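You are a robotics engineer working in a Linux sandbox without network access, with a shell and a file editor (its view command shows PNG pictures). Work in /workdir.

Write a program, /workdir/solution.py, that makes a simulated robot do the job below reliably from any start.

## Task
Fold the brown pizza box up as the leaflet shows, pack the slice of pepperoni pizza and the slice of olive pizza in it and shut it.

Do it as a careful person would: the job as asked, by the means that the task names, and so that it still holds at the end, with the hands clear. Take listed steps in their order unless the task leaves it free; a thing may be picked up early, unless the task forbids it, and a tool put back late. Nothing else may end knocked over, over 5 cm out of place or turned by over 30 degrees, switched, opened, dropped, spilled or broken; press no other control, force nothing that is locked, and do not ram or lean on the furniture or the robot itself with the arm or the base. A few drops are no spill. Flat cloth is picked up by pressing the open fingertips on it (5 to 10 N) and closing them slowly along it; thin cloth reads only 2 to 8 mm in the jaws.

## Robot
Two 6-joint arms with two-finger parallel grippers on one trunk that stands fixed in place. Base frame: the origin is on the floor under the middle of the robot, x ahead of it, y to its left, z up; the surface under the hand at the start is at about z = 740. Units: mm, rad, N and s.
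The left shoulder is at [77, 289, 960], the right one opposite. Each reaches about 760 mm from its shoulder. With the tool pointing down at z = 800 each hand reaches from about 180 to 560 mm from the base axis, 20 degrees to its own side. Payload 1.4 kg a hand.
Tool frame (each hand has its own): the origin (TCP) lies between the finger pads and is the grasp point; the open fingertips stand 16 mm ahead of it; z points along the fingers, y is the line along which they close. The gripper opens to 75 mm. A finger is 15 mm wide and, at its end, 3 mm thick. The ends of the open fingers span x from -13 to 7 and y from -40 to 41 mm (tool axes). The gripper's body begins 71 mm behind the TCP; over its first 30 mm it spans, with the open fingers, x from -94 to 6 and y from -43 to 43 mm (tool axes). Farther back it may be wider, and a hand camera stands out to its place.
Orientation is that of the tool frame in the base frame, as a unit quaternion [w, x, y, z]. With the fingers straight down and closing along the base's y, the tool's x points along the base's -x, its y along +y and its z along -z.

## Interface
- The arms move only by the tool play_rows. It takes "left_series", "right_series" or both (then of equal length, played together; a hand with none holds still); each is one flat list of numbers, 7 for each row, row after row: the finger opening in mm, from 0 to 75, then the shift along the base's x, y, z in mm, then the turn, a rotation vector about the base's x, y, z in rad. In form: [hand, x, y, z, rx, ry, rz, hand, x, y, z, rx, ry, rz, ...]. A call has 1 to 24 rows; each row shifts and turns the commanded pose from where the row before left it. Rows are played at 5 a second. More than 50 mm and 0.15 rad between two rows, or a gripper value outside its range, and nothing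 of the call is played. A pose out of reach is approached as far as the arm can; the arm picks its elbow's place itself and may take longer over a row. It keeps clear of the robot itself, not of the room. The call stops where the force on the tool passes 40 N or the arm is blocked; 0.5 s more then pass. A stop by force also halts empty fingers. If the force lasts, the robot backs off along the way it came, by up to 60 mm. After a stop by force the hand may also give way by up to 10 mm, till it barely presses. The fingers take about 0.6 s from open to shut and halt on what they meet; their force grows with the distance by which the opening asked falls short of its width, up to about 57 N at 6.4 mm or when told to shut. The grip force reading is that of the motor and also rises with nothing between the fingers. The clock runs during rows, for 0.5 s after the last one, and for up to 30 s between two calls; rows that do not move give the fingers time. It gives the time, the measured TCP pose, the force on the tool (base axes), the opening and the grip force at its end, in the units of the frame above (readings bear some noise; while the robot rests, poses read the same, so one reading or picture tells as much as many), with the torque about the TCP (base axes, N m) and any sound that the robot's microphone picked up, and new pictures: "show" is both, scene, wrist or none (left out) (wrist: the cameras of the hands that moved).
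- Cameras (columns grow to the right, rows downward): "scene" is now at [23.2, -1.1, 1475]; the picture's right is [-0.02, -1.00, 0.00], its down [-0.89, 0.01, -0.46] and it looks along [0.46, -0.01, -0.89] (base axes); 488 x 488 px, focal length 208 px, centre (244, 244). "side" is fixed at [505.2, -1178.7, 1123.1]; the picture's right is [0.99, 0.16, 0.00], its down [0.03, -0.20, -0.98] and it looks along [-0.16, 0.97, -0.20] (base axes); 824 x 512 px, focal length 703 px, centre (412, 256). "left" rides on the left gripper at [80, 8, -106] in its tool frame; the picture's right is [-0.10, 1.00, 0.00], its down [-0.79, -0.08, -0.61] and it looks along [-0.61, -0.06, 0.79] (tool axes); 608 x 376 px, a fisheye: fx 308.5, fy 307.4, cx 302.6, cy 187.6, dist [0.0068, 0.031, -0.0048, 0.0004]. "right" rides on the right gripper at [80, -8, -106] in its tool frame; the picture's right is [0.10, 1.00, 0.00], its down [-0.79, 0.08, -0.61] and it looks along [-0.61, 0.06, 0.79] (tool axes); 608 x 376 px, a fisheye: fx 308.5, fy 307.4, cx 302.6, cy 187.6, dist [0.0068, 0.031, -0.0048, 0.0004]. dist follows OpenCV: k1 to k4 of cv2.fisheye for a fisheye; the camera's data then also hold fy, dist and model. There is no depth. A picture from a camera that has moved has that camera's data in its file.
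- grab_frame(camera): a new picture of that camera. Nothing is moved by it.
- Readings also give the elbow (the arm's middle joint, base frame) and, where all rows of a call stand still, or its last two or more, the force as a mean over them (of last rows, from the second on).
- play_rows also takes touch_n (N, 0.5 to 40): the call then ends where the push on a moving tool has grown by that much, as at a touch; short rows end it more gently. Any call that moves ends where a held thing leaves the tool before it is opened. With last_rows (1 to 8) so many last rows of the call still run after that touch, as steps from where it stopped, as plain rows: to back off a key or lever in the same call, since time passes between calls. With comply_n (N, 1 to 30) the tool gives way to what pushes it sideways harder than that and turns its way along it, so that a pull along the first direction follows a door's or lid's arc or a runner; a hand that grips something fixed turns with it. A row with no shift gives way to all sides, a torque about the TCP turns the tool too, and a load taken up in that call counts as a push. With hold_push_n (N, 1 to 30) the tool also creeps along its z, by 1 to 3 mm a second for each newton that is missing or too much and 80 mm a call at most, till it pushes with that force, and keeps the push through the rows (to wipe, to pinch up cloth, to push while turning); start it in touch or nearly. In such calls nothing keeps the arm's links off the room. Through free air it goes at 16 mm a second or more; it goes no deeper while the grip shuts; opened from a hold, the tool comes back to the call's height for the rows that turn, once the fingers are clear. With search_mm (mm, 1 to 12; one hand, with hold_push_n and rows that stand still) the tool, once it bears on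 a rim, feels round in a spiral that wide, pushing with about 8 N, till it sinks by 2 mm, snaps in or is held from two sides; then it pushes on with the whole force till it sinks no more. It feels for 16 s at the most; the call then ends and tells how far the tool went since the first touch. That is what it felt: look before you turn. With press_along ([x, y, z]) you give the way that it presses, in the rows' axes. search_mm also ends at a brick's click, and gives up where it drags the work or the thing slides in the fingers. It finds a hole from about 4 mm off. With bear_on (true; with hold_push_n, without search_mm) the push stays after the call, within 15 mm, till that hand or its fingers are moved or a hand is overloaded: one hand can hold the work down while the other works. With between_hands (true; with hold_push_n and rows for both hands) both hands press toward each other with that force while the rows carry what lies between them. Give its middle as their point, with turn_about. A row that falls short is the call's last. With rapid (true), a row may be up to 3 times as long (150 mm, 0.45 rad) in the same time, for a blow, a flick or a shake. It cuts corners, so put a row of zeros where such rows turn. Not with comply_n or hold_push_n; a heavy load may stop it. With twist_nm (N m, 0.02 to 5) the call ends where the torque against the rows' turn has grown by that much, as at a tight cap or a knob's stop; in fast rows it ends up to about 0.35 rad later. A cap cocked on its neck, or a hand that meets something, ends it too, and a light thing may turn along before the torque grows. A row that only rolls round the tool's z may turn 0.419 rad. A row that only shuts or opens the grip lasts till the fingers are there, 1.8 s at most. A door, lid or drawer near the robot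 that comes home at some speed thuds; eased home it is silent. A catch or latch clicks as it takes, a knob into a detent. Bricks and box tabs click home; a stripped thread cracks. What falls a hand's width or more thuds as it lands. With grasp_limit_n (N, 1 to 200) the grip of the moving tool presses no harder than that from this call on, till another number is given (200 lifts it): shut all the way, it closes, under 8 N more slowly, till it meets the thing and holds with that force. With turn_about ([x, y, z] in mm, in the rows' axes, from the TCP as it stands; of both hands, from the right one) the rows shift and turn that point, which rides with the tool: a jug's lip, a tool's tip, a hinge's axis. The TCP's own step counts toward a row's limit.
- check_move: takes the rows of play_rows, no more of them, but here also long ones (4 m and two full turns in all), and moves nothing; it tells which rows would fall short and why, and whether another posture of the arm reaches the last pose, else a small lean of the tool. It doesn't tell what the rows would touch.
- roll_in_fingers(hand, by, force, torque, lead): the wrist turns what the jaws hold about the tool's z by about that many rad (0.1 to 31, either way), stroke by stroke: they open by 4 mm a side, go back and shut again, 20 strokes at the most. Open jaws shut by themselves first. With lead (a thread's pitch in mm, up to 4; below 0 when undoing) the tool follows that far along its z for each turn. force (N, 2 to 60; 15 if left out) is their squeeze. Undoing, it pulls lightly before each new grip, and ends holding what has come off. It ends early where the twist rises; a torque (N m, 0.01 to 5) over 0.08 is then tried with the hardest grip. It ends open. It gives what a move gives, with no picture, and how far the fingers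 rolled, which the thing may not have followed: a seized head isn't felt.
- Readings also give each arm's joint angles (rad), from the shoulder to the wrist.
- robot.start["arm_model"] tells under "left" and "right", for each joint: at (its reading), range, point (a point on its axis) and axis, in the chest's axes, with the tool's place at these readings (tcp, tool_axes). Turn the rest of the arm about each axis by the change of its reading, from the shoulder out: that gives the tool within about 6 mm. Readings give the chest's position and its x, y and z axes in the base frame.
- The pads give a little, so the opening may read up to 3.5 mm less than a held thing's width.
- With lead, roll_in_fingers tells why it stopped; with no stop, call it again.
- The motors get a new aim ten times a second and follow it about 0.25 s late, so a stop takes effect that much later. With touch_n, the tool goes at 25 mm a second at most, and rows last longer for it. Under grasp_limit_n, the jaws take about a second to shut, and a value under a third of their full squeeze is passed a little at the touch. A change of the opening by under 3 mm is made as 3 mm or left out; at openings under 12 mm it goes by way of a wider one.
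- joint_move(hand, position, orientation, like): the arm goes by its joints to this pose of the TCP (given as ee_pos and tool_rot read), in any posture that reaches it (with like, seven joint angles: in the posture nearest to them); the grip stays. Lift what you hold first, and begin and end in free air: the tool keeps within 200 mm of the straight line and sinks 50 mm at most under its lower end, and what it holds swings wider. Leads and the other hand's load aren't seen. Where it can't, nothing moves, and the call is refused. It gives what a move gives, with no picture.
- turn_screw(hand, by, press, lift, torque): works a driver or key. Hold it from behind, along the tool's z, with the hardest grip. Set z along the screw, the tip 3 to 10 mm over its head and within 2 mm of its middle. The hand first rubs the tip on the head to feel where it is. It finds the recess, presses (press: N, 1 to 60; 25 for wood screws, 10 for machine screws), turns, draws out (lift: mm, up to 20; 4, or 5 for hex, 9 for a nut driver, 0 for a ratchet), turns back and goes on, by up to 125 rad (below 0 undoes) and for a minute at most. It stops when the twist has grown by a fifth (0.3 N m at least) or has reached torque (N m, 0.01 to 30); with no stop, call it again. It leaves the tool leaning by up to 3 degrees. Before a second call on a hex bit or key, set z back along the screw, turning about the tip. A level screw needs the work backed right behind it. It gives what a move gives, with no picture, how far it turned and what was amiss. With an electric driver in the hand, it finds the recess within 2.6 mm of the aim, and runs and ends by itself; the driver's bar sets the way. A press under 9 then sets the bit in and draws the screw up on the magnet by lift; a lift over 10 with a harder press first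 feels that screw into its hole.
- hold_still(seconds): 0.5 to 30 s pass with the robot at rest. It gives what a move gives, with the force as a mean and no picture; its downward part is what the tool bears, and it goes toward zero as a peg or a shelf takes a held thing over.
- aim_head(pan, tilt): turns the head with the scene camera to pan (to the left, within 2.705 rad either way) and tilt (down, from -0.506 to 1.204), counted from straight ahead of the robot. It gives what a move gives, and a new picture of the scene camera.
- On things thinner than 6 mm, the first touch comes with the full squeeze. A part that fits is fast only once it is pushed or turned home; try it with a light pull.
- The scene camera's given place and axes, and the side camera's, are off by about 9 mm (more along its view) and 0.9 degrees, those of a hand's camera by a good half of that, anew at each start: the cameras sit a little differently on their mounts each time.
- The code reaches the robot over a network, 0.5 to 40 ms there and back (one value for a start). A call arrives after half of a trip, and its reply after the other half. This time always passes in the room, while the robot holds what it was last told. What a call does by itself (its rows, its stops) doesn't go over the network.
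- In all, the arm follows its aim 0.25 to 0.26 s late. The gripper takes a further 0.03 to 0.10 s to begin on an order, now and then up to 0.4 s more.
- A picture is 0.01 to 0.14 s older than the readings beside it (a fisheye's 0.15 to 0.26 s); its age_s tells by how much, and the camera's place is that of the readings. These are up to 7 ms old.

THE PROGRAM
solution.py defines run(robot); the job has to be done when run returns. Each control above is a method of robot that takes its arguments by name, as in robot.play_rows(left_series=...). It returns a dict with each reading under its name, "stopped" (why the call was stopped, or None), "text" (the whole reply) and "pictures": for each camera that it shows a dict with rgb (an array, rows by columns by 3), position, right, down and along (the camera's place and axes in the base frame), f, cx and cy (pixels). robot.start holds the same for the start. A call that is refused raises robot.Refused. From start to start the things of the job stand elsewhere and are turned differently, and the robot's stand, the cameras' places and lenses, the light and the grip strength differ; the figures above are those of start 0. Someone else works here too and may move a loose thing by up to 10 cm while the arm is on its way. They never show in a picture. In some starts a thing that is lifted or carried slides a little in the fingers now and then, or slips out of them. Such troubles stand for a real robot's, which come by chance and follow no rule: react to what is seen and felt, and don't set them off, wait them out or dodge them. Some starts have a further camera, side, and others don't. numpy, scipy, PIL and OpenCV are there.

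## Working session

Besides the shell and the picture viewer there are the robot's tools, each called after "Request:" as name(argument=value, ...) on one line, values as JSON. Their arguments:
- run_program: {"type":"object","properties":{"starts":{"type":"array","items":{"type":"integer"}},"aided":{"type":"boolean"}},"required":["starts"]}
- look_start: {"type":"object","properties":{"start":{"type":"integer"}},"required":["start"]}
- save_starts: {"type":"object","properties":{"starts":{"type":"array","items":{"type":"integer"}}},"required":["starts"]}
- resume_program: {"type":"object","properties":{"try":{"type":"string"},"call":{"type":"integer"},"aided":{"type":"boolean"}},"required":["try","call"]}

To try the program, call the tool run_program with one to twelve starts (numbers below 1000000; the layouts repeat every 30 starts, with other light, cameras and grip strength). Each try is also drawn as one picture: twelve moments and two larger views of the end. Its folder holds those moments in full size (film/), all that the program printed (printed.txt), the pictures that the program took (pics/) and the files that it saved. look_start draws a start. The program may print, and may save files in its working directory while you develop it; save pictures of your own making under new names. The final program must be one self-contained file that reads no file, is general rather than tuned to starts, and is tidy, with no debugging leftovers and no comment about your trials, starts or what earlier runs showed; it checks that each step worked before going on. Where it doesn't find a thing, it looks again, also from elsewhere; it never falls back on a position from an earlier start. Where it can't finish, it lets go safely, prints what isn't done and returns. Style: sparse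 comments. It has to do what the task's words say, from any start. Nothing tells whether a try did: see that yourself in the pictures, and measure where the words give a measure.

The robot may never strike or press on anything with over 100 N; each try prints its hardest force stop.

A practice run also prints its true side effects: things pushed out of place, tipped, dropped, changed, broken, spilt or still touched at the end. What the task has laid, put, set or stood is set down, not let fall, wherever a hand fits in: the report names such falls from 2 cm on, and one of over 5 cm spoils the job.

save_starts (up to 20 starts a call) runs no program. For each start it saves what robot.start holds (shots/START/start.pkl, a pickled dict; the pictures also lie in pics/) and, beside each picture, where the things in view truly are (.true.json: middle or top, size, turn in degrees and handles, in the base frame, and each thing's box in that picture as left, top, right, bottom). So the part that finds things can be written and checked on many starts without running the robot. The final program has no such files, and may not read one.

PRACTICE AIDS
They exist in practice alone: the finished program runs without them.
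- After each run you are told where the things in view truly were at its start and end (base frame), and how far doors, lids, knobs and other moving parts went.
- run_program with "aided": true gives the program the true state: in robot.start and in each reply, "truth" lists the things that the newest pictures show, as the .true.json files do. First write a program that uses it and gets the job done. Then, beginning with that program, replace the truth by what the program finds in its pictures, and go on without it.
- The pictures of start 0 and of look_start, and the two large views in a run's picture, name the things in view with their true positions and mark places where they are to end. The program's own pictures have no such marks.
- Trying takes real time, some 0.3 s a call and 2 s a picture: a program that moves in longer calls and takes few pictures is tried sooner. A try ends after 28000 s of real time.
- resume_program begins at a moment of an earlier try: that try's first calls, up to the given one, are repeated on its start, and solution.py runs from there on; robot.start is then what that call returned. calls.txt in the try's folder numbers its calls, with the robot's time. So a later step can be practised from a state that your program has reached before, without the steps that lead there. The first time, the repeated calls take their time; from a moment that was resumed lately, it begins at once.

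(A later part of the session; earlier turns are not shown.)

```bash
cd /workdir && cat src/e_moves.py src/f_plan.py
```

```text
class Pose:
    """Fingertips, tool axes and opening in some frame, and the force and torque to press with."""

    def __init__(self, p, r, opening=0.0, force=(0, 0, 0), torque=(0, 0, 0)):
        self.p, self.r, self.opening, self.push = p, r, opening, vec(*force, *torque)

    def off(self, shift, opening=None):
        return Pose(self.p + shift, self.r, self.opening if opening is None else opening)

    def at(self, place):
        r = turn(Z, place[2])
        return Pose(vec(*place[:2], TABLE + CARD / 2) + r @ self.p, r @ self.r, self.opening,
                    r @ self.push[:3], r @ self.push[3:])


def upward(angle, sign=1):
    return vec(0, sign * np.cos(rad(angle)), np.sin(rad(angle)))


def along_folds(sign, lengths, angles):
    """A point on the outer face of the front (-1) or back (1) row of panels, and the way it folds."""
    sums = np.cumsum(angles)
    normal = upward(sums[-1] + 90, sign)
    point = sum(length * upward(angle, sign) for length, angle in zip(lengths, sums))
    return sign * 91.5 * Y + point - normal * CARD / 2, normal


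def on_inner(front, top, inner, reach):
    return along_folds(-1, (48.2, 6.8, reach), (front, top, inner))


def on_lid(back, lid, reach):
    return along_folds(1, (48.2, reach), (back, lid))


def on_flap(lid, flap, reach):
    return along_folds(1, (48.2, 173.1, reach), (90, lid, flap))


class Creaser:
    """One finger pins the card beside a crease while the other raises the panel beyond it."""

    def __init__(self, hinge, along, flip, pitch):
        _, point, self.out, _ = PANELS[hinge]
        self.axis, self.pitch = cross(self.out, Z), pitch
        self.point = point + along * self.axis + (6 * abs(np.sin(rad(pitch))) - CARD / 2) * Z
        self.heading = deg(np.arctan2(self.axis[1], self.axis[0])) + flip
        self.cost = abs(pitch) + abs(along) / 20

    @classmethod
    def ways(cls, hinge):
        return [cls(hinge, *way) for way in grid((-30, 0, 30), (0, 180), (-10, 0, 10, 20))]

    def pose(self, lean, width, back, height=CARD, opening=None, press=0, roll=0, pull=0, share=1):
        r = attitude(self.heading, self.out * lean, self.pitch)
        half = r[:, 1] * np.sign(r[:, 1] @ self.out) * (width / 2 + 1.25)
        return Pose(self.point - back * self.out + height * Z + half, r,
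                    width if opening is None else opening, -press * Z - pull * self.out,
                    cross(half * share, press * Z) + roll * self.axis)

    def keys(self):
        return [self.pose(5.5, 75, 22, 75), self.pose(5.5, 75, 22, press=18, share=0),
                self.pose(-33, 62, 20, press=23, roll=270, pull=3),
                self.pose(-33, 50, 46, press=23, roll=250, pull=3),
                self.pose(-25, 28, 46, press=23, roll=-60, pull=3)]


class Sweeper:
    """The shut fingertips swing an ear in; only their very end touches it, low down."""

    EDGES = unit(grid((0, -0.88), (-0.25, 0.25), [-1]))

    def __init__(self, hinge, side_frame, heading, twist, lean):
        self.hinge, self.frame = hinge, side_frame
        self.heading, self.twist, self.lean = heading, twist, lean
        self.path = [self.pose(angle) for angle in np.linspace(-12, EAR_FOLD, 5)]
        self.cost = np.mean([deg(np.arccos(-pose.r[2, 2])) for pose in self.path]) / 3 + abs(twist) / 60

    @classmethod
    def ways(cls, hinge, folds):
        frame = panel_frames(None, folds)[PANELS[hinge][0]]
        return [cls(hinge, frame, *way, lean) for way in grid(range(0, 360, 30), range(-90, 91, 45))
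                for lean in ((0, 0), (0, 16), (0, -16), (0, -32), (-18, 0))]

    def pose(self, angle, force=1.4):
        _, point, out, _ = PANELS[self.hinge]
        (p, r), axis = self.frame, cross(out, Z)
        ear = r @ turn(axis, rad(angle))
        tool = attitude(self.heading + self.twist * angle / EAR_FOLD, self.lean)
        ahead = unit(r @ turn(axis, rad(max(angle, 15)))[:, 2] * vec(1, 1, 0))
        for _ in range(2):
            edge = max(self.EDGES @ tool.T, key=ahead.dot)
            over = np.arcsin(edge @ ahead) + rad(np.interp(angle, [45, 120], [3, -8]))
            tool = turn(unit(cross(ahead, edge)), max(0, over)) @ tool
        behind = CARD / 2 + np.abs(ear[:, 2] @ tool) @ vec(6, 2.5, 0)
        tip = p + r @ vec(99.5 * self.hinge[1], point[1], 0) + 46 * ear @ out - behind * ear[:, 2]
        return Pose(tip, tool, force=force * ear[:, 2])

    def hover(self, angle):
        return self.pose(angle).off(vec(16 * self.hinge[1], 0, 70))

    def keys(self):
        return [self.hover(-12), *self.path]


class Presser:
    """The shut fingertips press on one spot."""

    LEANS = [(0, 0)] + [size * turn(Z, rad(angle))[:2, 0] for size in (18, 36)
                        for angle in range(0, 360, 45)]

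    def __init__(self, spot, heading, lean, cost):
        self.pose, self.cost = Pose(spot, attitude(heading, lean), force=-20 * Z), cost + norm(lean) / 12

    @classmethod
    def ways(cls, hinge):
        spots = [(0, -40), (0, 40), *grid((-60, 0, 60), (-175, 170, 240))]
        return [cls(vec(*spot, 2), heading, lean, norm(spot - PANELS[hinge][1][:2]) / 60)
                for spot in spots for heading in range(0, 360, 60) for lean in cls.LEANS]

    def keys(self):
        return [self.pose]


class Pincher:
    """Grips a side wall, or the doubled front wall, from above."""

    def __init__(self, wall, along, flip, lean):
        self.wall, self.along, self.flip, self.lean = wall, along, flip, lean
        self.cost = abs(lean) / 10

    @classmethod
    def ways(cls, walls):
        return [cls(wall, *way) for wall in walls
                for way in grid((-35, 0, 35), (0, 180), (-30, -15, 0, 15, 30))]

    def pose(self, height, opening=0.0, force=(0, 0, 0), wall=None, aside=0):
        wall = wall or self.wall
        _, point, out, _ = PANELS[wall]
        axis = np.abs(cross(out, Z))
        p = point + axis * self.along + out * (aside - 3.4 * (wall == "front")) + height * Z
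        return Pose(p, attitude(90 * axis[1] + self.flip, axis * self.lean), opening, force)

    def keys(self):
        return [self.pose(72, 45), self.pose(14)]


class SideHolder(Pincher):
    """Holds first one side wall, then the other, upright while the front wall is rolled."""

    @classmethod
    def ways(cls):
        ways = [cls(("side", -1), *way) for way in grid((30, 45, 55), (0, 180), (5, 15, 25, 33, 40))]
        for way in ways:
            way.cost = abs(way.lean - 15) / 10 + abs(way.along - 45) / 20
        return [way for way in ways if way.flip or way.along + way.lean < 40]

    def keys(self):
        press, far = (0, -3, -20), ("side", 1)
        return [self.pose(28), *[self.pose(4, 0, press)] * 3, self.pose(72, 45),
                self.pose(72, 45, wall=far), *[self.pose(4, 0, press, far)] * 3]


class Crosswise:
    """A hand whose jaws open along the box, so that its pads lie along the cross creases."""

    OFFSETS, PITCHES, USUAL = (-40, -20, 0, 20), (0, 10, 20, 30), (0, 0)

    def __init__(self, offset, flip, pitch):
        self.offset, self.flip, self.pitch = offset, flip, -pitch if flip else pitch
        self.cost = abs(offset - self.USUAL[0]) / 15 + abs(pitch - self.USUAL[1]) / 5 + flip / 60

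    @classmethod
    def ways(cls):
        return [cls(*way) for way in grid(cls.OFFSETS, (0, 180), cls.PITCHES)]

    def pose(self, point, lean, width=0.0, finger=0, force=(0, 0, 0), squeeze=0):
        """The front (-1) or the back (1) fingertip at a point."""
        half = finger * width / 2 * upward(-lean)
        p = point + self.offset * X - half + 6 * abs(np.sin(rad(self.pitch))) * upward(90 - lean)
        return Pose(p, attitude(self.flip, (0, lean), self.pitch), width - squeeze, force,
                    cross(half, Z * force[2]))


class Roller(Crosswise):
    """Raises the front wall and rolls the inner wall over the ears."""

    OFFSETS, PITCHES, USUAL = (-42, -22, 0, 20), (5, 15, 22, 29, 36), (-22, 15)

    @property
    def tab(self):
        return 2.7 * (abs(self.offset) > 30)

    def under(self, y, z, force=(0, 0, 0)):
        return self.pose(vec(0, y - self.tab, z), -36, force=force)

    def raising(self, angle):
        edge, normal = on_inner(angle, 8, 7, 44.5 + self.tab)
        return self.pose(edge - 12.5 * upward(max(angle + 15, 63), -1) - 2.5 * Y,
                         np.interp(angle, [10, 60], [-36, -30]),
                         force=2.3 * normal + np.interp(angle, [10, 50], [2, 0]) * Y)

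    def rolling(self, top, inner, reach, lean, force, width=None, squeeze=0):
        point, normal = on_inner(90.5, top, inner, reach)
        jaws = upward(-lean)
        point = point - 2.5 * jaws * (normal @ jaws > 0) - 1.5 * upward(90 - lean)
        width = width or max((point[1] + 92.9) / jaws[1], 8.4)
        return self.pose(point, lean, width, 1, normal * force if np.isscalar(force) else force, squeeze)

    def rolled(self, angle):
        top = min(angle - 13, 97)
        return self.rolling(top, angle - top, np.interp(angle, [60, 100], [32, 39]),
                            np.interp(angle, [60, 100, 160], [-38, -30, -1]),
                            vec(0, 6, -4) + np.interp(angle, [100, 160], [0, 1]) * vec(0, -3, 2))

    def keys(self):
        bent = self.rolling(46, 16, 32, -38, (0, 0, -7))
        return [self.under(-208, 6), self.raising(50), self.raising(90), bent, bent, bent,
                self.rolled(110), self.rolled(160), self.rolled(160).off(60 * Z, 35)]


class Latcher(Crosswise):
    """Presses on the ridge of the front wall."""

    OFFSETS, USUAL = (-30, -15, 0, 15), (-15, 0)

    def ridge(self, height, force=0):
        return self.pose(vec(0, -86, 51.5 + height), 0, force=-force * Z)

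    def keys(self):
        return [self.ridge(30), self.ridge(0, 22)]


class Tilter(Crosswise):
    """Grips the front wall, tips the lid off the table, and holds the box down."""

    USUAL = -20, 10

    def grip(self, tilt=0, force=0):
        point = turn(X, rad(tilt)) @ vec(0, 3.5, 24) - 91.5 * Y
        return self.pose(point, -tilt, force=-force * Z)

    def keys(self):
        return [self.grip().off(50 * Z, 45), self.grip(9, 5), *[self.grip(0, 15)] * 3]


class Lifter(Crosswise):
    """The shut fingers lift the end of the lid, which raises the back wall."""

    OFFSETS, PITCHES = (-40, -20, 0, 20, 40), (-15, 0, 10, 20, 30)

    def under(self, y, z):
        return self.pose(vec(0, y, z), 35)

    def raising(self, back, lid=6):
        edge, normal = on_lid(back, lid, 173)
        return self.pose(edge - 14 * upward(max(back + lid, 62)) + 2.5 * Y,
                         np.interp(back, [30, 90], [35, 24]), force=1.2 * normal)

    def keys(self):
        return [self.under(365, 50), self.under(335, 8), *map(self.raising, (30, 60, 90))]


class Lowerer(Lifter):
    """Brings the lid over, and then backs the box up."""

    def lowering(self, lid):
        point, normal = on_lid(90, lid, np.interp(lid, [6, 40], [159, 105]))
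        return self.pose(point + 2.5 * Y, np.interp(lid, [6, 40], [24, 35]), force=2 * normal)

    def backing(self, force=0):
        return self.pose(vec(0, 95.5, 41), 35, force=-force * Y)

    def keys(self):
        return [self.raising(22).off(45 * upward(55)), self.raising(90), self.lowering(30),
                *[self.lowering(60)] * 2, *[self.backing(4)] * 3]


class Tucker(Crosswise):
    """Holds the front wall's ridge, tucks the flap in behind it and presses the lid down."""

    USUAL = 0, 5

    def holding(self):
        return self.pose(vec(0, -88, 49.6), -50, 9, 1, (0, 3.5, -18))

    def tucking(self, lid, flap, force):
        point, normal = on_flap(lid, flap, 24)
        pose = self.pose(point, -30, 34, -1)
        return Pose(pose.p, pose.r, 34, force * normal)

    def pressing(self, height, force=0):
        return self.pose(vec(0, -65, 49.6 + height), -15, force=-force * Z)

    def keys(self):
        return [*[self.holding()] * 4, self.tucking(57, 55, 0).off(vec(0, 0, 30)),
                self.tucking(64, 80, 2.5), self.tucking(79, 101, 4), self.pressing(0, 6)]


class Server:
    """Takes a slice by its cut sides, next to its centre of weight, and lays it in the box."""

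    def __init__(self, flip, pitch, lean, berth=None):
        self.grip, self.berth = (flip, pitch, lean), berth
        self.r = attitude(flip - 90, (lean, 0), pitch)
        low = 3 + 4 * abs(np.sin(rad(pitch))) + 14 * abs(np.sin(rad(lean)))
        self.p = vec(0, 5 + pitch / 6 if flip else 11 - pitch / 6, low - CARD / 2)
        self.cost = abs(pitch) / 8 + lean ** 2 / 16 + flip / 120

    @classmethod
    def ways(cls):
        return [cls(*way) for way in grid((0, 180), range(-20, 51, 10), range(-16, 17, 4))]

    def pose(self, place, floor, opening):
        """In the frame in which the slice has that place."""
        spin = turn(Z, place[2])
        return Pose(vec(*place[:2], floor) + spin @ self.p, spin @ self.r, opening)

    def keys(self):
        if self.berth is None:
            return [self.pose(np.zeros(3), floor, 70) for floor in (BOARD[2], 85)]
        return [self.pose(self.berth, floor, 56) for floor in (CARD, 85)]


class Raker:
    """The parted fingertips draw a far slice nearer; x points from the shoulder to the slice."""

    def __init__(self, beyond, pull, pitch):
        self.beyond, self.pull, self.pitch, self.cost = beyond, pull, pitch, pitch / 4

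    def pose(self, share, height):
        return Pose(self.beyond * X + share * self.pull + height * Z, attitude(0, pitch=self.pitch), 24)

    def keys(self):
        return [self.pose(0, 70), self.pose(0, 17), self.pose(1, 17), self.pose(1, 70)]


class Dragger:
    """The open fingertips press on the flat blank and slide it."""

    def __init__(self, spot, heading, pitch):
        self.spot, self.r, self.cost = spot, attitude(heading, pitch=pitch), pitch / 8

    @classmethod
    def ways(cls):
        return [cls(vec(*spot, 0), *way) for spot in grid((-35, 0, 35), (-35, 35))
                for way in grid(range(0, 360, 45), (0, 15, 30))]

    def pose(self, height, force=(0, 0, 0)):
        return Pose(self.spot + height * Z, self.r, 75, force)

    def keys(self):
        return [self.pose(72), self.pose(2, -8 * Z)]


class Viewer:
    """The hand's camera looks down at a spot."""

    def __init__(self, spot, heading, lean, distance):
        r = attitude(heading, lean)
        self.pose, self.cost = Pose(spot - distance * r[:, 2], r, 75), norm(lean) / 8 + distance / 40

    @classmethod
    def ways(cls, spot, distances=(110, 160)):
        return [cls(spot, heading, lean, distance) for heading in range(0, 360, 30)
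                for lean in Presser.LEANS for distance in distances]

    def keys(self):
        return [self.pose]
def worth(margin):
    """How good it is to have so many millimetres to spare."""
    return np.where(margin > -5, -np.maximum(20 - margin, 0) ** 2 / 16, -np.inf)


def stacked(ways):
    """The key poses of several ways as arrays: ways by keys."""
    keys = [way.keys() for way in ways]
    return [np.array([[getattr(pose, name) for pose in row] for row in keys], float)
            for name in ("p", "r", "opening", "push")]


def spun(places):
    return Rotation.from_rotvec(places[:, 2:] * Z).as_matrix()


class Planner:
    """Chooses which hand does what, in which way, and where the box has to lie for it."""

    def __init__(self, rig):
        self.rig = rig

    def margins(self, arm, keys, places, cards=()):
        """The room that each way leaves at each place, and its planned and told joint angles."""
        p, r, opening, push = keys
        spin = spun(places)[:, None, None]
        origin = np.c_[places[:, :2], np.full(len(places), TABLE + CARD / 2)][:, None, None]
        p = origin + (spin @ p[..., None])[..., 0]
        q, room = arm.solve(p, spin @ r)
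        edge, outward = self.rig.edge
        on_table = np.where(push[..., 2] < -3, (edge - p) @ outward - opening / 2, 1e3)
        margin, told = np.minimum(room * 150, on_table).min(-1), q.copy()
        at, way = np.nonzero(margin > -5)
        if len(at):
            chain, radii, spin = arm.chain, Chain.RADII, spin[at, 0]
            push = (push[way].reshape(len(at), -1, 2, 3) @ spin.swapaxes(-1, -2)).reshape(len(at), -1, 6)
            aims = told[at, way] = q[at, way] + chain.torques(q[at, way], push) / STIFFNESS
            true = arm.balls(q[at, way], opening[way])
            margin[at, way] = np.minimum(margin[at, way], np.min([
                (np.minimum(aims - chain.low, chain.high - aims).min(-1) - 0.04) * 150,
                gap(chain.balls(aims, opening[way])[..., :-3, :], radii[:-3], TRUNK) - 10,
                (gap(true, radii, self.rig.things.values()) - 3) * 1.5,
                gap(true[..., 4:, :], radii[4:], [TOP]) * 3,
                gap((true[..., 4:, :] - origin[at]) @ spin, radii[4:], cards) * 3], (0, 2)))
        return margin, q, told

    def footing(self, places):
        """How far the box keeps from other things and from the table's edge at each place."""
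        frames = list(panel_frames(None, self.rig.box.folds).values())
        points = np.array([frames[i][0] + frames[i][1] @ spot
                           for i, spot in zip(SAMPLES[0][::3], SAMPLES[1][::3])])
        edge, outward = self.rig.edge
        room = [gap(placed(places, points), 0, self.rig.things.values()) - 14,
                (edge - placed(places, np.zeros((1, 3)))[..., 0, :]) @ outward - 90]
        if (points[:, 2] > 20).any():
            room.append(placed(places, points[points[:, 2] > 20])[..., 0].min(-1) - 180)
        return np.min(room, 0)

    def pair(self, arms, keys, costs, found):
        """The best two ways that keep clear of each other: their worth and numbers."""
        picks, true, told = [], [], []
        for arm, key, cost, (margin, q, aims) in zip(arms, keys, costs, found):
            order = np.argsort(cost - worth(margin))[:(margin > -5).sum()]
            pick = np.r_[order[:12], order[12::len(order) // 24 + 1]]
            picks.append(pick)
            true.append(arm.balls(q[pick], key[2][pick]))
            told.append(arm.chain.balls(aims[pick], key[2][pick]))
        apart = np.minimum(gap_between(told[0][:, None], told[1]) - 12,
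                           gap_between(true[0][:, None], true[1]) - 4).min(-1)
        margin = np.minimum(apart, np.minimum.outer(found[0][0][picks[0]], found[1][0][picks[1]]))
        value = worth(margin) - np.add.outer(costs[0][picks[0]], costs[1][picks[1]])
        i, j = np.unravel_index(value.argmax(), value.shape)
        return value[i, j], (picks[0][i], picks[1][j])

    def choose(self, roles, walls=None, enough=-7, teams=None):
        """The worth, arms and ways of a step, and the carry (or None) that has to come first."""
        rig, here = self.rig, self.rig.box.place
        teams = teams or [(rig.left, rig.right)[:len(roles)], (rig.right, rig.left)[:len(roles)]]
        keys = [stacked(ways) for ways in roles]
        costs = [np.array([way.cost for way in ways]) for ways in roles]
        costs = [cost - cost.min() for cost in costs]
        cards = card_blocks(panel_frames(None, rig.box.folds))
        best = -np.inf, None, None, None

        def consider(places, tolls):
            nonlocal best
            for arms in teams:
                found, bound = [], -tolls
                for arm, key, cost in zip(arms, keys, costs):
                    if bound.max() > best[0]:
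                        found.append(self.margins(arm, key, places, cards))
                        bound = np.minimum(bound, (worth(found[-1][0]) - cost).max(1) - tolls)
                for i in np.argsort(-bound)[:10]:
                    if bound[i] <= best[0]:
                        break
                    if len(roles) == 1:
                        value, picks = bound[i], [(worth(found[0][0][i]) - costs[0]).argmax()]
                    else:
                        value, picks = self.pair(arms, keys, costs, [[v[i] for v in f] for f in found])
                        value -= tolls[i]
                    if value > best[0]:
                        carry = self.carry(places[i], walls) if tolls[i] else None
                        if carry or not tolls[i]:
                            best = value, arms, [ways[k] for ways, k in zip(roles, picks)], carry

        consider(here[None], np.zeros(1))
        if best[0] < enough and walls is not None:
            turns = rad(np.arange(-60, 61, 10)) + here[2] * (abs(here[2]) > 1) if walls else [here[2]]
            places = grid(np.arange(280, 560, 20), np.arange(-200, 420, 25), turns)
            places += rig.random.uniform(-1, 1, places.shape) * vec(10, 12, 0.09 * bool(walls))
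            places = places[self.footing(places) > 0]
            tolls = 5 + norm((places - here) * vec(1, 1, 150), axis=1) / 40
            for part in np.array_split(np.argsort(tolls), len(places) // 60 + 1):
                if len(part) and enough / 2 - tolls[part[0]] > best[0]:
                    consider(places[part], tolls[part])
        return best

    def rate(self, arm, ways, place):
        """The worth of each way at one place, and its joint angles."""
        margin, q, _ = self.margins(arm, stacked(ways), place[None])
        return worth(margin[0]) - [way.cost for way in ways], q[0]

    def carry(self, goal, walls):
        """An arm, a grip on a wall and a row of places that slide the box to a goal."""
        here, share = self.rig.box.place, np.linspace(0, 1, 9)[:, None]
        bows = np.r_[np.zeros((1, 3)), self.rig.random.normal(0, 1, (30, 3)) * vec(40, 40, 0.15)]
        bows = bows[np.argsort(norm(bows * vec(1, 1, 150), axis=1))]
        paths = here + (goal - here) * share + bows[:, None] * np.sin(np.pi * share)
        room = self.footing(paths)
        ways = Pincher.ways(walls) if walls else Dragger.ways()
        keys, cost = stacked(ways), np.array([way.cost for way in ways])
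        for path in paths[(room >= min(room[0, 0], 0) - 2).all(1)][:2]:
            marks = np.array([worth(self.margins(arm, keys, path[::2])[0].min(0)) - cost
                              for arm in self.rig.arms.values()])
            side, way = np.unravel_index(marks.argmax(), marks.shape)
            if marks.max() > -25:
                return list(self.rig.arms.values())[side], ways[way], path
        return None
```

```bash
cd /workdir && cat src/a_geo.py src/b_arm.py src/d_rig.py
```

```text
import re

import cv2
import numpy as np
from scipy.ndimage import gaussian_filter, map_coordinates
from scipy.optimize import least_squares
from scipy.spatial.transform import Rotation

TABLE = 740.0
CARD = 2.8
TIP = 16.0
EAR_FOLD = 168
JOINTS = [0, 1, 3, 4, 5, 6]
X, Y, Z = np.eye(3)
DOWN = np.diag([-1.0, 1.0, -1.0])
rad, deg, norm = np.radians, np.degrees, np.linalg.norm


class Failed(Exception):
    pass


def vec(*values):
    return np.array(values, float)


def unit(v):
    return v / (norm(v, axis=-1, keepdims=True) + 1e-12)


def cross(a, b):
    a, b = np.asarray(a), np.asarray(b)
    return a[..., [1, 2, 0]] * b[..., [2, 0, 1]] - a[..., [2, 0, 1]] * b[..., [1, 2, 0]]


def dot(a, b):
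    return (a * b).sum(-1)


def turn(axis, angle):
    x, y, z = axis
    k = np.array([[0, -z, y], [z, 0, -x], [-y, x, 0.0]])
    return np.eye(3) + np.sin(angle) * k + (1 - np.cos(angle)) * k @ k


def rot_exp(v):
    angle = norm(v)
    return turn(v / angle, angle) if angle > 1e-12 else np.eye(3)


def rot_log(r):
    v = vec(r[2, 1] - r[1, 2], r[0, 2] - r[2, 0], r[1, 0] - r[0, 1]) / 2
    s, c = norm(v), (np.trace(r) - 1) / 2
    if c < -0.99:
        return Rotation.from_matrix(r).as_rotvec()
    return v if s < 1e-9 else v * np.arctan2(s, c) / s


def wrap(angle):
    return (angle + np.pi) % (2 * np.pi) - np.pi


def slope(radial, angle):
    return radial * np.sin(angle)[..., None] + Z * np.cos(angle)[..., None]


class Chain:
    """Nominal kinematics of one arm for stacks of poses; the end frame is at the fingertips."""

    UPPER, FORE, CRANK, WRIST = 264.0, 252.2, 0.2402, vec(-44.1, 0, -182.3)
    # Balls that cover the hand: place in the tool frame, radius, and the finger they ride on.
    HAND = np.array([[x, side * y, z, radius, side * rides] for x, y, z, radius, rides in [
        (0, 1, -6, 7, 1), (-14, 6, -45, 20, 1), (1, 53, -76, 12, 0), (-89, 53, -76, 12, 0),
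        (-44, 38, -85, 26, 0), (-70, 0, -85, 26, 0), (-18, 0, -85, 26, 0), (-44, 0, -130, 30, 0),
        (45, 0, -135, 10, 0), (87, 0, -139, 20, 0), (-44, 0, -182, 36, 0)]
        for side in ((1, -1) if y else (1,))], float)
    RADII = np.r_[HAND[:, 3], 37, 52, 45, 45, 45, 45]

    def __init__(self, start, side):
        model = start["arm_model"][side]
        points = np.array(model["point"]) + start["chest position"]
        self.low, self.high = np.array(model["range"])[JOINTS].T
        self.sign, self.foot = 1 if side == "left" else -1, vec(*points[0, :2], points[1, 2])

    def frames(self, q):
        swing, lift, bend, nod, tilt, roll = np.moveaxis(q, -1, 0)
        radial = np.stack([np.cos(swing), -self.sign * np.sin(swing), 0 * swing], -1)
        across, pitch = cross(Z, radial), lift + bend + nod
        shoulder = self.foot + 20 * radial
        elbow = shoulder + self.UPPER * slope(radial, lift)
        knuckle = elbow + self.FORE * slope(radial, lift + bend - self.CRANK)
        way, out = slope(radial, pitch), slope(radial, pitch - np.pi / 2)
        z = way * np.sin(tilt)[..., None] - self.sign * across * np.cos(tilt)[..., None]
        x = self.sign * cross(z, out) * np.sin(roll)[..., None] - out * np.cos(roll)[..., None]
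        r, wrist, zero = np.stack([x, cross(z, x), z], -1), knuckle + 74 * way, 0 * z
        points = np.stack([self.foot + zero, shoulder, elbow, knuckle, wrist, wrist], -2)
        axes = np.stack([zero - self.sign * Z, across, across, across,
                         self.sign * out, -self.sign * z], -2)
        return wrist - r @ self.WRIST, r, points, axes

    def pose(self, q):
        return self.frames(q)[:2]

    def torques(self, q, push):
        p, _, points, axes = self.frames(q)
        return dot(axes, cross(p[..., None, :] - points, push[..., None, :3]) + push[..., None, 3:])

    def balls(self, q, opening):
        p, r, points, axes = self.frames(q)
        hand = self.HAND[:, :3] + np.multiply.outer(opening, self.HAND[:, 4:] * Y / 2)
        elbow, knuckle, wrist = (points[..., i, :] for i in (2, 3, 4))
        arm = [wrist + 64 * self.sign * axes[..., 4, :]]
        arm += [knuckle + (elbow - knuckle) * t for t in np.linspace(0, 1, 5)]
        return np.concatenate([p[..., None, :] + hand @ r.swapaxes(-1, -2), np.stack(arm, -2)], -2)

    def solve(self, p, r):
        """Joint angles, and the reach (mm) that is left."""
        wrist = p + r @ self.WRIST
        radial, z = unit((wrist - self.foot) * vec(1, 1, 0)), r[..., 2]
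        pitch = np.arctan2(dot(z, radial), z[..., 2]) % (2 * np.pi)
        out = slope(radial, pitch - np.pi / 2)
        span = wrist - 74 * slope(radial, pitch) - self.foot - 20 * radial
        length, upper, fore = norm(span, axis=-1), self.UPPER, self.FORE
        bend = np.arccos(np.clip((length ** 2 - upper ** 2 - fore ** 2) / (2 * upper * fore), -1, 0.97))
        lift = (np.arctan2(dot(span, radial), span[..., 2])
                - np.arctan2(fore * np.sin(bend), upper + fore * np.cos(bend)))
        bend = bend + self.CRANK
        q = [-self.sign * np.arctan2(radial[..., 1], radial[..., 0]), lift, bend,
             pitch - lift - bend, np.arccos(np.clip(self.sign * dot(z, cross(radial, Z)), -1, 1)),
             self.sign * np.arctan2(dot(r[..., 0], cross(z, out)), -dot(r[..., 0], out))]
        return np.stack(q, -1), upper + fore - length


class View:
    """One picture with its lens and its camera's pose."""

    def __init__(self, picture, name):
        self.name, self.rgb = name, np.asarray(picture["rgb"])
        self.p = vec(*picture["position"])
        axes = np.array([picture["right"], picture["down"], picture["along"]], float)
        self.r = Rotation.from_matrix(axes.T).as_matrix()
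        self.given = self.p, self.r
        self.focal = vec(picture["f"], picture.get("fy", picture["f"]))
        self.centre = vec(picture["cx"], picture["cy"]) - 0.5
        self.fisheye = picture.get("model") == "fisheye"
        self.dist = np.r_[np.ravel(picture.get("dist", [])), np.zeros(5)]
        self.smooth = cv2.GaussianBlur(self.rgb.astype("f4"), (0, 0), 0.7)
        self.free = np.ones(self.rgb.shape[:2], "u1")

    def bend(self, angle):
        return angle * np.polyval([*self.dist[3::-1], 1], angle * angle)

    def pixel(self, points):
        c = (points - self.p) @ self.r
        if self.fisheye:
            radius = np.hypot(c[..., 0], c[..., 1]) + 1e-9
            flat = c[..., :2] * (self.bend(np.arctan2(radius, c[..., 2])) / radius)[..., None]
        else:
            flat = c[..., :2] / np.maximum(c[..., 2:], 1e-3)
        return flat * self.focal + self.centre

    def ray(self, pixels):
        flat = (np.asarray(pixels, float) - self.centre) / self.focal
        radius = norm(flat, axis=-1, keepdims=True) + 1e-9
        angles = np.linspace(0, 1.6, 400)
        angle = np.interp(radius, self.bend(angles), angles) if self.fisheye else np.arctan(radius)
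        return np.concatenate([flat / radius * np.sin(angle), np.cos(angle)], -1) @ self.r.T

    def ground(self, pixels, height):
        ray = self.ray(pixels)
        return self.p + ray * (height - self.p[2]) / np.minimum(ray[..., 2:], -1e-3)

    def inside(self, pixels, border=3):
        rows, cols = self.rgb.shape[:2]
        return ((pixels >= border) & (pixels <= vec(cols, rows) - 1 - border)).all(-1)

    def pick(self, image, points, outside=0.0):
        pixels = self.pixel(points)
        inside = self.inside(pixels, 0)
        index = np.round(pixels * inside[..., None]).astype(int)
        return np.where(inside, image[index[..., 1], index[..., 0]], outside)

    def paint(self, image, points, value):
        if ((points - self.p) @ self.r[:, 2]).min() > 0:
            cv2.fillConvexPoly(image, cv2.convexHull(np.int32(self.pixel(points) + 0.5)), value)

    def colours(self, points):
        u = self.pixel(points).astype("f4")
        return cv2.remap(self.rgb, u[..., 0], u[..., 1], cv2.INTER_LINEAR), self.inside(u)


def mirrored(half):
    return half + [(-x, y) for x, y in half[::-1]]


def cut_panels():
    """name: parent, a point on the crease, the way out from it, outline (flat, anticlockwise)."""
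    panels = {
        "base": (None, (0, 0), (0, 0), mirrored([(86.5, -91.5), (86.5, 91.5)])),
        "front": ("base", (0, -91.5), (0, -1), mirrored([(88, -139.7), (88, -91.5)])),
        "top": ("front", (0, -139.7), (0, -1), mirrored([(84, -146.5), (84, -139.7)])),
        "inner": ("top", (0, -146.5), (0, -1), mirrored(
            [(30, -191), (32, -193.7), (64, -193.7), (65.5, -191), (81.7, -191), (84, -146.5)])),
        "back": ("base", (0, 91.5), (0, 1), mirrored([(86.3, 91.5), (86.3, 139.7)])),
        "lid": ("back", (0, 139.7), (0, 1), mirrored([(82, 139.7), (82, 312.8)])),
        "flap": ("lid", (0, 312.8), (0, 1), mirrored([(78, 312.8), (66, 353.5)])),
    }
    paired = {
        "side": ("base", (86.5, 0), (1, 0),
                 [(86.5, -88.3), (134.7, -88.3), (134.7, 88.3), (86.5, 88.3)]),
        "front ear": ("side", (111, -88.3), (0, -1),
                      [(90, -146.5), (124, -146.5), (133, -129), (133, -88.3), (90, -88.3)]),
        "back ear": ("side", (111, 88.3), (0, 1),
                     [(89.7, 88.3), (132.7, 88.3), (132.7, 124.5), (123.5, 144), (89.7, 144)]),
        "wing": ("lid", (82, 238), (1, 0),
                 [(82, 146.5), (90, 148.3), (100, 154), (107, 162.5), (113, 172), (122, 191),
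                  (122, 290.5), (82, 306.4)]),
    }
    for sign in (1, -1):
        for name, (parent, point, out, outline) in paired.items():
            panels[name, sign] = (
                (parent, sign) if parent in paired else parent,
                (sign * point[0], point[1]), (sign * out[0], out[1]),
                [(sign * x, y) for x, y in outline[::sign]])
    return {name: (parent, vec(*point, 0), vec(*out, 0), np.c_[outline, np.zeros(len(outline))])
            for name, (parent, point, out, outline) in panels.items()}


PANELS = cut_panels()
HINGES = list(PANELS)[1:]


def panel_frames(place, angles):
    """Each panel's frame; with no place, in the box's own frame."""
    frames = {"base": (np.zeros(3), np.eye(3)) if place is None else
              (vec(place[0], place[1], TABLE + CARD / 2), turn(Z, place[2]))}
    for name, angle in zip(HINGES, angles):
        parent, point, out, _ = PANELS[name]
        p, r = frames[parent]
        own = r @ turn(cross(out, Z), angle)
        frames[name] = p + r @ point - own @ point, own
    return frames
LINK_MASS = vec(1.47, 0.98, 0.47, 0.40, 0.75)
STIFFNESS = vec(80, 80, 80, 10, 10, 10) * 1e3
JOINT_MARGIN = vec(0.1, 0.1, 0.1, 0.08, 0.1, 0.06)
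HOME = vec(0.4, 0.7, 1.5, 0.9, 1.57, 0.0)


class Arm:
    """One arm: its error model, its planned rows, and the pose that it was last told."""

    # Joint offsets, joint gains, backlash, shift of the base, shift and turn of the camera.
    MEAN = np.r_[np.zeros(12), vec(-3, -1, 0, -1, 0, -1.5) / 1e3, np.zeros(9)]
    SPREAD = np.r_[vec(20, 25, 25, 45, 45, 50) / 1e3, np.full(6, 0.01), np.full(6, 0.0012),
                   2, 2, 4, np.full(3, 6.0), np.full(3, 0.009)]

    def __init__(self, start, side):
        self.side, self.sign = side, 1 if side == "left" else -1
        self.chain = Chain(start, side)
        self.errors = self.MEAN.copy()
        self.read(start)
        self.told = self.chain.pose(self.q)
        self.q_told, self.q_plan = self.q.copy(), self.q.copy()
        self.drift, self.trail, self.rows = np.zeros(6), np.zeros((2, 6)), []
        self.opening, self.push = 75.0, np.zeros(6)
        view = View(start["pictures"][side], side)
        w, x, y, z = start[side + "_tool_rot"]
        r = Rotation.from_quat([x, y, z, w]).as_matrix()
        self.mount = r.T @ (view.p - start[side + "_ee_pos"]) - TIP * Z, r.T @ view.r

    def read(self, reply):
        self.q = np.array(reply[self.side + "_joint angles"])[JOINTS]
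        self.width = reply[self.side + "_width"]
        self.force = vec(*reply.get(self.side + "_mean force", reply[self.side + "_force"]))

    def true_joints(self, q, errors):
        return q + errors[:6] + errors[6:12] * (q - HOME) + errors[12:18] * self.drift

    def pose(self, q=None, errors=None):
        errors = self.errors if errors is None else errors
        p, r = self.chain.pose(self.true_joints(self.q if q is None else q, errors))
        return p + errors[18:21], r

    def lag(self):
        return self.pose(self.q_plan)[0] - self.pose()[0]

    def balls(self, q, opening=None):
        opening = self.opening if opening is None else opening
        return self.chain.balls(self.true_joints(q, self.errors), opening) + self.errors[18:21]

    def camera(self, q=None, errors=None):
        errors = self.errors if errors is None else errors
        p, r = self.pose(q, errors)
        return p + r @ (self.mount[0] + errors[21:24]), r @ rot_exp(errors[24:]) @ self.mount[1]

    def solve(self, p, r):
        """Joint readings for stacked true poses, and the room (rad) to the nearest limit."""
        e, chain = self.errors, self.chain
        q, spare = chain.solve(p - e[18:21], r)
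        q = (q - self.true_joints(np.zeros(6), e)) / (1 + e[6:12])
        room = np.minimum(q - chain.low, chain.high - q) - JOINT_MARGIN
        return q, np.minimum(room.min(-1), (spare - 6) / 100)

    def dead_band(self, q):
        """How far each joint trails its aim through friction."""
        p, r, points, axes = self.chain.frames(q)
        centres = np.vstack([(points[1:4] + points[2:5]) / 2, points[5], p + r @ vec(-35, 0, -100)])
        load = abs(LINK_MASS @ cross(centres - points[1], 9.81e-3 * Z) @ axes[1])
        return vec(5, 3 + 2.1 * load, 15, 13, 10, 9) / 1e3

    def lead(self, q):
        band = self.dead_band(q) + np.where(self.drift > 0, *self.trail)
        return self.drift * band + self.chain.torques(q, self.push) / STIFFNESS

    def last_aim(self):
        return self.rows[-1][0] if self.rows else self.q_told

    def add_aim(self, aim):
        aim = np.clip(aim, self.chain.low + 0.03, self.chain.high - 0.03)
        last = self.last_aim()
        (p0, r0), (p1, r1) = self.chain.pose(last), self.chain.pose(aim)
        count = int(max(norm(p1 - p0) / 45, norm(rot_log(r1 @ r0.T)) / 0.135)) + 1
        self.rows += [(last + (aim - last) * (i + 1) / count, self.opening) for i in range(count)]

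    def add(self, q):
        self.drift = np.clip(self.drift + (q - self.q_plan) / 0.002, -1, 1)
        self.q_plan = q
        self.add_aim(q + self.lead(q))

    def line(self, p=None, r=None, opening=None, push=None, step=30.0, rows=1):
        """Plan a straight move of the fingertips; push is the force to press with at its end."""
        p0, r0 = self.pose(self.q_plan)
        p, r = p0 if p is None else p, r0 if r is None else r
        spin = rot_log(r @ r0.T)
        pushes = self.push, self.push if push is None else np.r_[push, 0, 0, 0][:6]
        openings = self.opening, self.opening if opening is None else opening
        count = int(max(rows, np.ceil(norm(p - p0) / step), np.ceil(norm(spin) / 0.11)))
        for t in np.arange(1, count + 1) / count:
            self.push = pushes[0] + (pushes[1] - pushes[0]) * t
            self.opening = openings[0] + (openings[1] - openings[0]) * t
            q, room = self.solve(p0 + (p - p0) * t, rot_exp(spin * t) @ r0)
            if room < -0.25:
                raise Failed(f"a pose is out of the {self.side} arm's reach")
            self.add(q)

    def shift(self, by, **options):
        self.line(self.pose(self.q_plan)[0] + by, **options)

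    def withdraw(self, distance, opening=None):
        """Stop pressing, open, and draw the fingers back along themselves."""
        self.line(push=np.zeros(3), rows=2)
        if opening is not None:
            self.line(opening=opening, rows=3)
            self.wait(1)
        self.shift(-distance * self.pose(self.q_plan)[1][:, 2], step=15)

    def wait(self, rows):
        self.rows += [(self.last_aim(), self.opening)] * rows

    def trim(self):
        """Learn from what the joints still lack, and plan a row that takes it up."""
        error = self.q_plan - self.q
        self.trail += np.array([self.drift > 0.9, self.drift < -0.9]) * error * self.drift
        self.trail = np.clip(self.trail, -0.4 * self.dead_band(self.q), 0.6 * self.dead_band(self.q))
        self.drift = np.where(np.abs(error) > 0.003, np.sign(error), self.drift)
        self.add_aim(self.q_plan + self.lead(self.q_plan))

    def series(self, count):
        self.wait(max(0, count - len(self.rows)))
        values = []
        for self.q_told, opening in self.rows[:count]:
            p, r = self.chain.pose(self.q_told)
            shift = p - TIP * r[:, 2] - self.told[0] + TIP * self.told[1][:, 2]
            values += [np.clip(opening, 0, 75), *shift, *rot_log(r @ self.told[1].T)]
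            self.told = p, r
        del self.rows[:count]
        return [float(v) for v in values]

    def resume(self, rows):
        """Go on with these rows from where a stop has left the arm."""
        self.rows, self.q_told, self.told = [], self.q.copy(), self.chain.pose(self.q)
        self.add_aim(rows[0][0])
        self.rows = [(aim, rows[0][1]) for aim, _ in self.rows] + rows[1:]

    def forget_plan(self):
        self.rows, self.push, self.drift = [], np.zeros(6), np.zeros(6)
        self.q_told, self.q_plan = self.q.copy(), self.q.copy()
        self.told = self.chain.pose(self.q)
def attitude(heading, lean=(0, 0), pitch=0):
    """The tool pointing down; the wrist goes over by lean, and back from its heading by pitch."""
    over = rot_exp(rad(vec(-lean[1], lean[0], 0)))
    return over @ turn(Z, rad(heading)) @ DOWN @ turn(Y, -rad(pitch))


def block(p, r, low, high):
    low, high = vec(*low), vec(*high)
    return p + r @ (low + high) / 2, r, (high - low) / 2


def gap(balls, radii, blocks):
    """The least distance between each stack of balls and some blocks."""
    least = np.full(balls.shape[:-2], 1e3)
    for centre, r, half in blocks:
        d = np.abs((balls - centre) @ r) - half
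        far = norm(np.maximum(d, 0), axis=-1) + np.minimum(d.max(-1), 0) - radii
        least = np.minimum(least, far.min(-1))
    return least


def gap_between(a, b):
    square = dot(a, a)[..., None] + dot(b, b)[..., None, :] - 2 * a @ b.swapaxes(-1, -2)
    return (np.sqrt(np.abs(square)) - Chain.RADII[:, None] - Chain.RADII).min((-1, -2))


def card_blocks(frames):
    return [block(p, r, PANELS[name][3].min(0) - 1.4 * Z, PANELS[name][3].max(0) + 1.4 * Z)
            for name, (p, r) in frames.items()]


TRUNK = [block(np.zeros(3), np.eye(3), (-165, -435, 793), (165, 435, 860)),
         block(np.zeros(3), np.eye(3), (-100, -350, 860), (105, 350, 1500))]
TOP = block(np.zeros(3), np.eye(3), (0, -1e3, 0), (1e3, 1e3, TABLE))
PARKED = vec(-0.7, 0.05, 1.75, 1.34, 1.57, -0.7)
FINGER = np.vstack([grid((8, -8), (-2, 5), [2]), grid((8, -52), (-2, 24), [-48]),
                    grid((8, -94), (-2, 36), [-68])])


class Rig:
    """Both arms and the cameras."""

    def __init__(self, robot):
        self.robot = robot
        self.left, self.right = Arm(robot.start, "left"), Arm(robot.start, "right")
        self.arms = {"left": self.left, "right": self.right}
        self.box = Tracker(self.arms)
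        self.things, self.edge, self.clicks = {}, (np.zeros(3), -X), 0
        self.random = np.random.default_rng(1)

    def other(self, arm):
        return self.right if arm is self.left else self.left

    def room(self, arm, q):
        """How much more than the usual distance the arm keeps from everything."""
        other, true = self.other(arm), arm.balls(q)
        told = arm.chain.balls(q, arm.opening)
        return np.min([
            gap(told[..., :-3, :], Chain.RADII[:-3], TRUNK) - 22,
            gap_between(told, other.chain.balls(other.last_aim(), other.opening)) - 35,
            gap_between(true, other.balls(other.q_plan)) - 25,
            gap(true, Chain.RADII, [TOP, *self.things.values(), *card_blocks(self.box.frames())]) - 30],
            axis=0)

    def route(self, arm, goal):
        """Plan a clear way to some joint angles."""
        start, share = arm.q_plan, np.linspace(0, 1, 16)[:, None]
        ends = np.minimum(self.room(arm, np.array([start, goal])) - 3, 0)
        allowed = np.r_[ends[0] * (1 - share[:, 0]), ends[1] * share[:, 0]]
        for spread in (0.1, 0.25, 0.5, 0.8):
            stray = self.random.normal(0, spread, (120, 6)) * self.random.random((120, 1)) ** 0.5
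            stray[0] = 0
            via = np.clip((start + goal) / 2 + stray, arm.chain.low + 0.25, arm.chain.high - 0.25)
            ways = np.concatenate([start + (via - start)[:, None] * share,
                                   via[:, None] + (goal - via)[:, None] * share], 1)
            clear = (self.room(arm, ways) >= allowed).all(1)
            if clear.any():
                best = via[np.where(clear, norm(stray, axis=1), np.inf).argmin()]
                for a, b in ((start, best), (best, goal)):
                    count = int(np.abs(b - a).max() / 0.1) + 1
                    for t in np.arange(1, count + 1) / count:
                        arm.add(a + (b - a) * t)
                return
        raise Failed(f"there is no clear way for the {arm.side} arm")

    def play(self, **options):
        while any(arm.rows for arm in self.arms.values()):
            moving = {arm: list(arm.rows) for arm in self.arms.values() if arm.rows}
            count = min(24, max(len(rows) for rows in moving.values()))
            series = {arm.side + "_series": arm.series(count) for arm in moving}
            reply = self.read(self.robot.play_rows(**series, **options))
            loose = re.search(r"row (\d+).*held thing left", reply["stopped"] or "")
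            if loose:
                for arm, rows in moving.items():
                    arm.resume(rows[int(loose[1]) - 1:] or rows[-1:])
            elif reply["stopped"] or any("out of reach" in key for key in reply):
                for arm in moving:
                    arm.forget_plan()
                raise Failed(reply["stopped"] or "an arm fell short")

    def read(self, reply):
        for arm in self.arms.values():
            arm.read(reply)
        self.clicks += str(reply.get("heard")).count("click")
        return reply

    def settle(self, arm, within=1.5):
        self.play()
        for _ in range(3):
            if norm(arm.lag()) < within:
                break
            arm.trim()
            arm.wait(1)
            self.play()

    def insist(self, *arms):
        """Push a little harder where the card holds the fingers back."""
        self.play()
        for _ in range(2):
            if max(norm(arm.lag()) for arm in arms) < 3:
                break
            for arm in arms:
                force = np.clip(arm.push[:3] + arm.lag() * vec(0.17, 0.17, 0.35), -7, 7)
                arm.line(push=np.r_[force, arm.push[3:]])
                arm.wait(1)
            self.play()

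    def move(self, arm, pose, place=None, **pace):
        pose = pose.at(self.box.place if place is None else place)
        arm.line(pose.p, pose.r, pose.opening, pose.push, **pace)

    def visit(self, arm, pose, place=None):
        pose = pose.at(self.box.place if place is None else place)
        goal, room = arm.solve(pose.p, pose.r)
        if room < -0.25:
            raise Failed(f"a pose is out of the {arm.side} arm's reach")
        arm.push, arm.opening = np.zeros(6), pose.opening
        self.route(arm, goal)
        self.play()

    def park(self, arm):
        if np.abs(arm.q_plan - PARKED).max() > 0.02:
            arm.push = np.zeros(6)
            self.route(arm, PARKED)
            self.play()

    def picture(self, camera):
        """A new picture, in which the robot's own parts are marked."""
        view = self.box.aim(View(self.robot.grab_frame(camera=camera)["pictures"][camera], camera))
        around = unit(grid(*[(-1, 0, 1)] * 3))
        for arm in self.arms.values():
            p, r = arm.pose()
            for side in (1, -1):
                view.paint(view.free, p + (FINGER + arm.width / 2 * Y) * vec(1, side, 1) @ r.T, 0)
            view.paint(view.free, p + grid((8, -45, -96), (-68, 0, 68), (-68, -90)) @ r.T, 0)
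            if arm.side != camera:
                balls = arm.balls(arm.q)[:, None] + around * (Chain.RADII[:, None, None] + 4)
                upper = arm.chain.frames(arm.q)[2][1:3, None] + 48 * around
                for part in (balls[8:13], balls[12:15], balls[[12, 15, 16, 17]], balls[17:], upper):
                    view.paint(view.free, part.reshape(-1, 3), 0)
        return view
```

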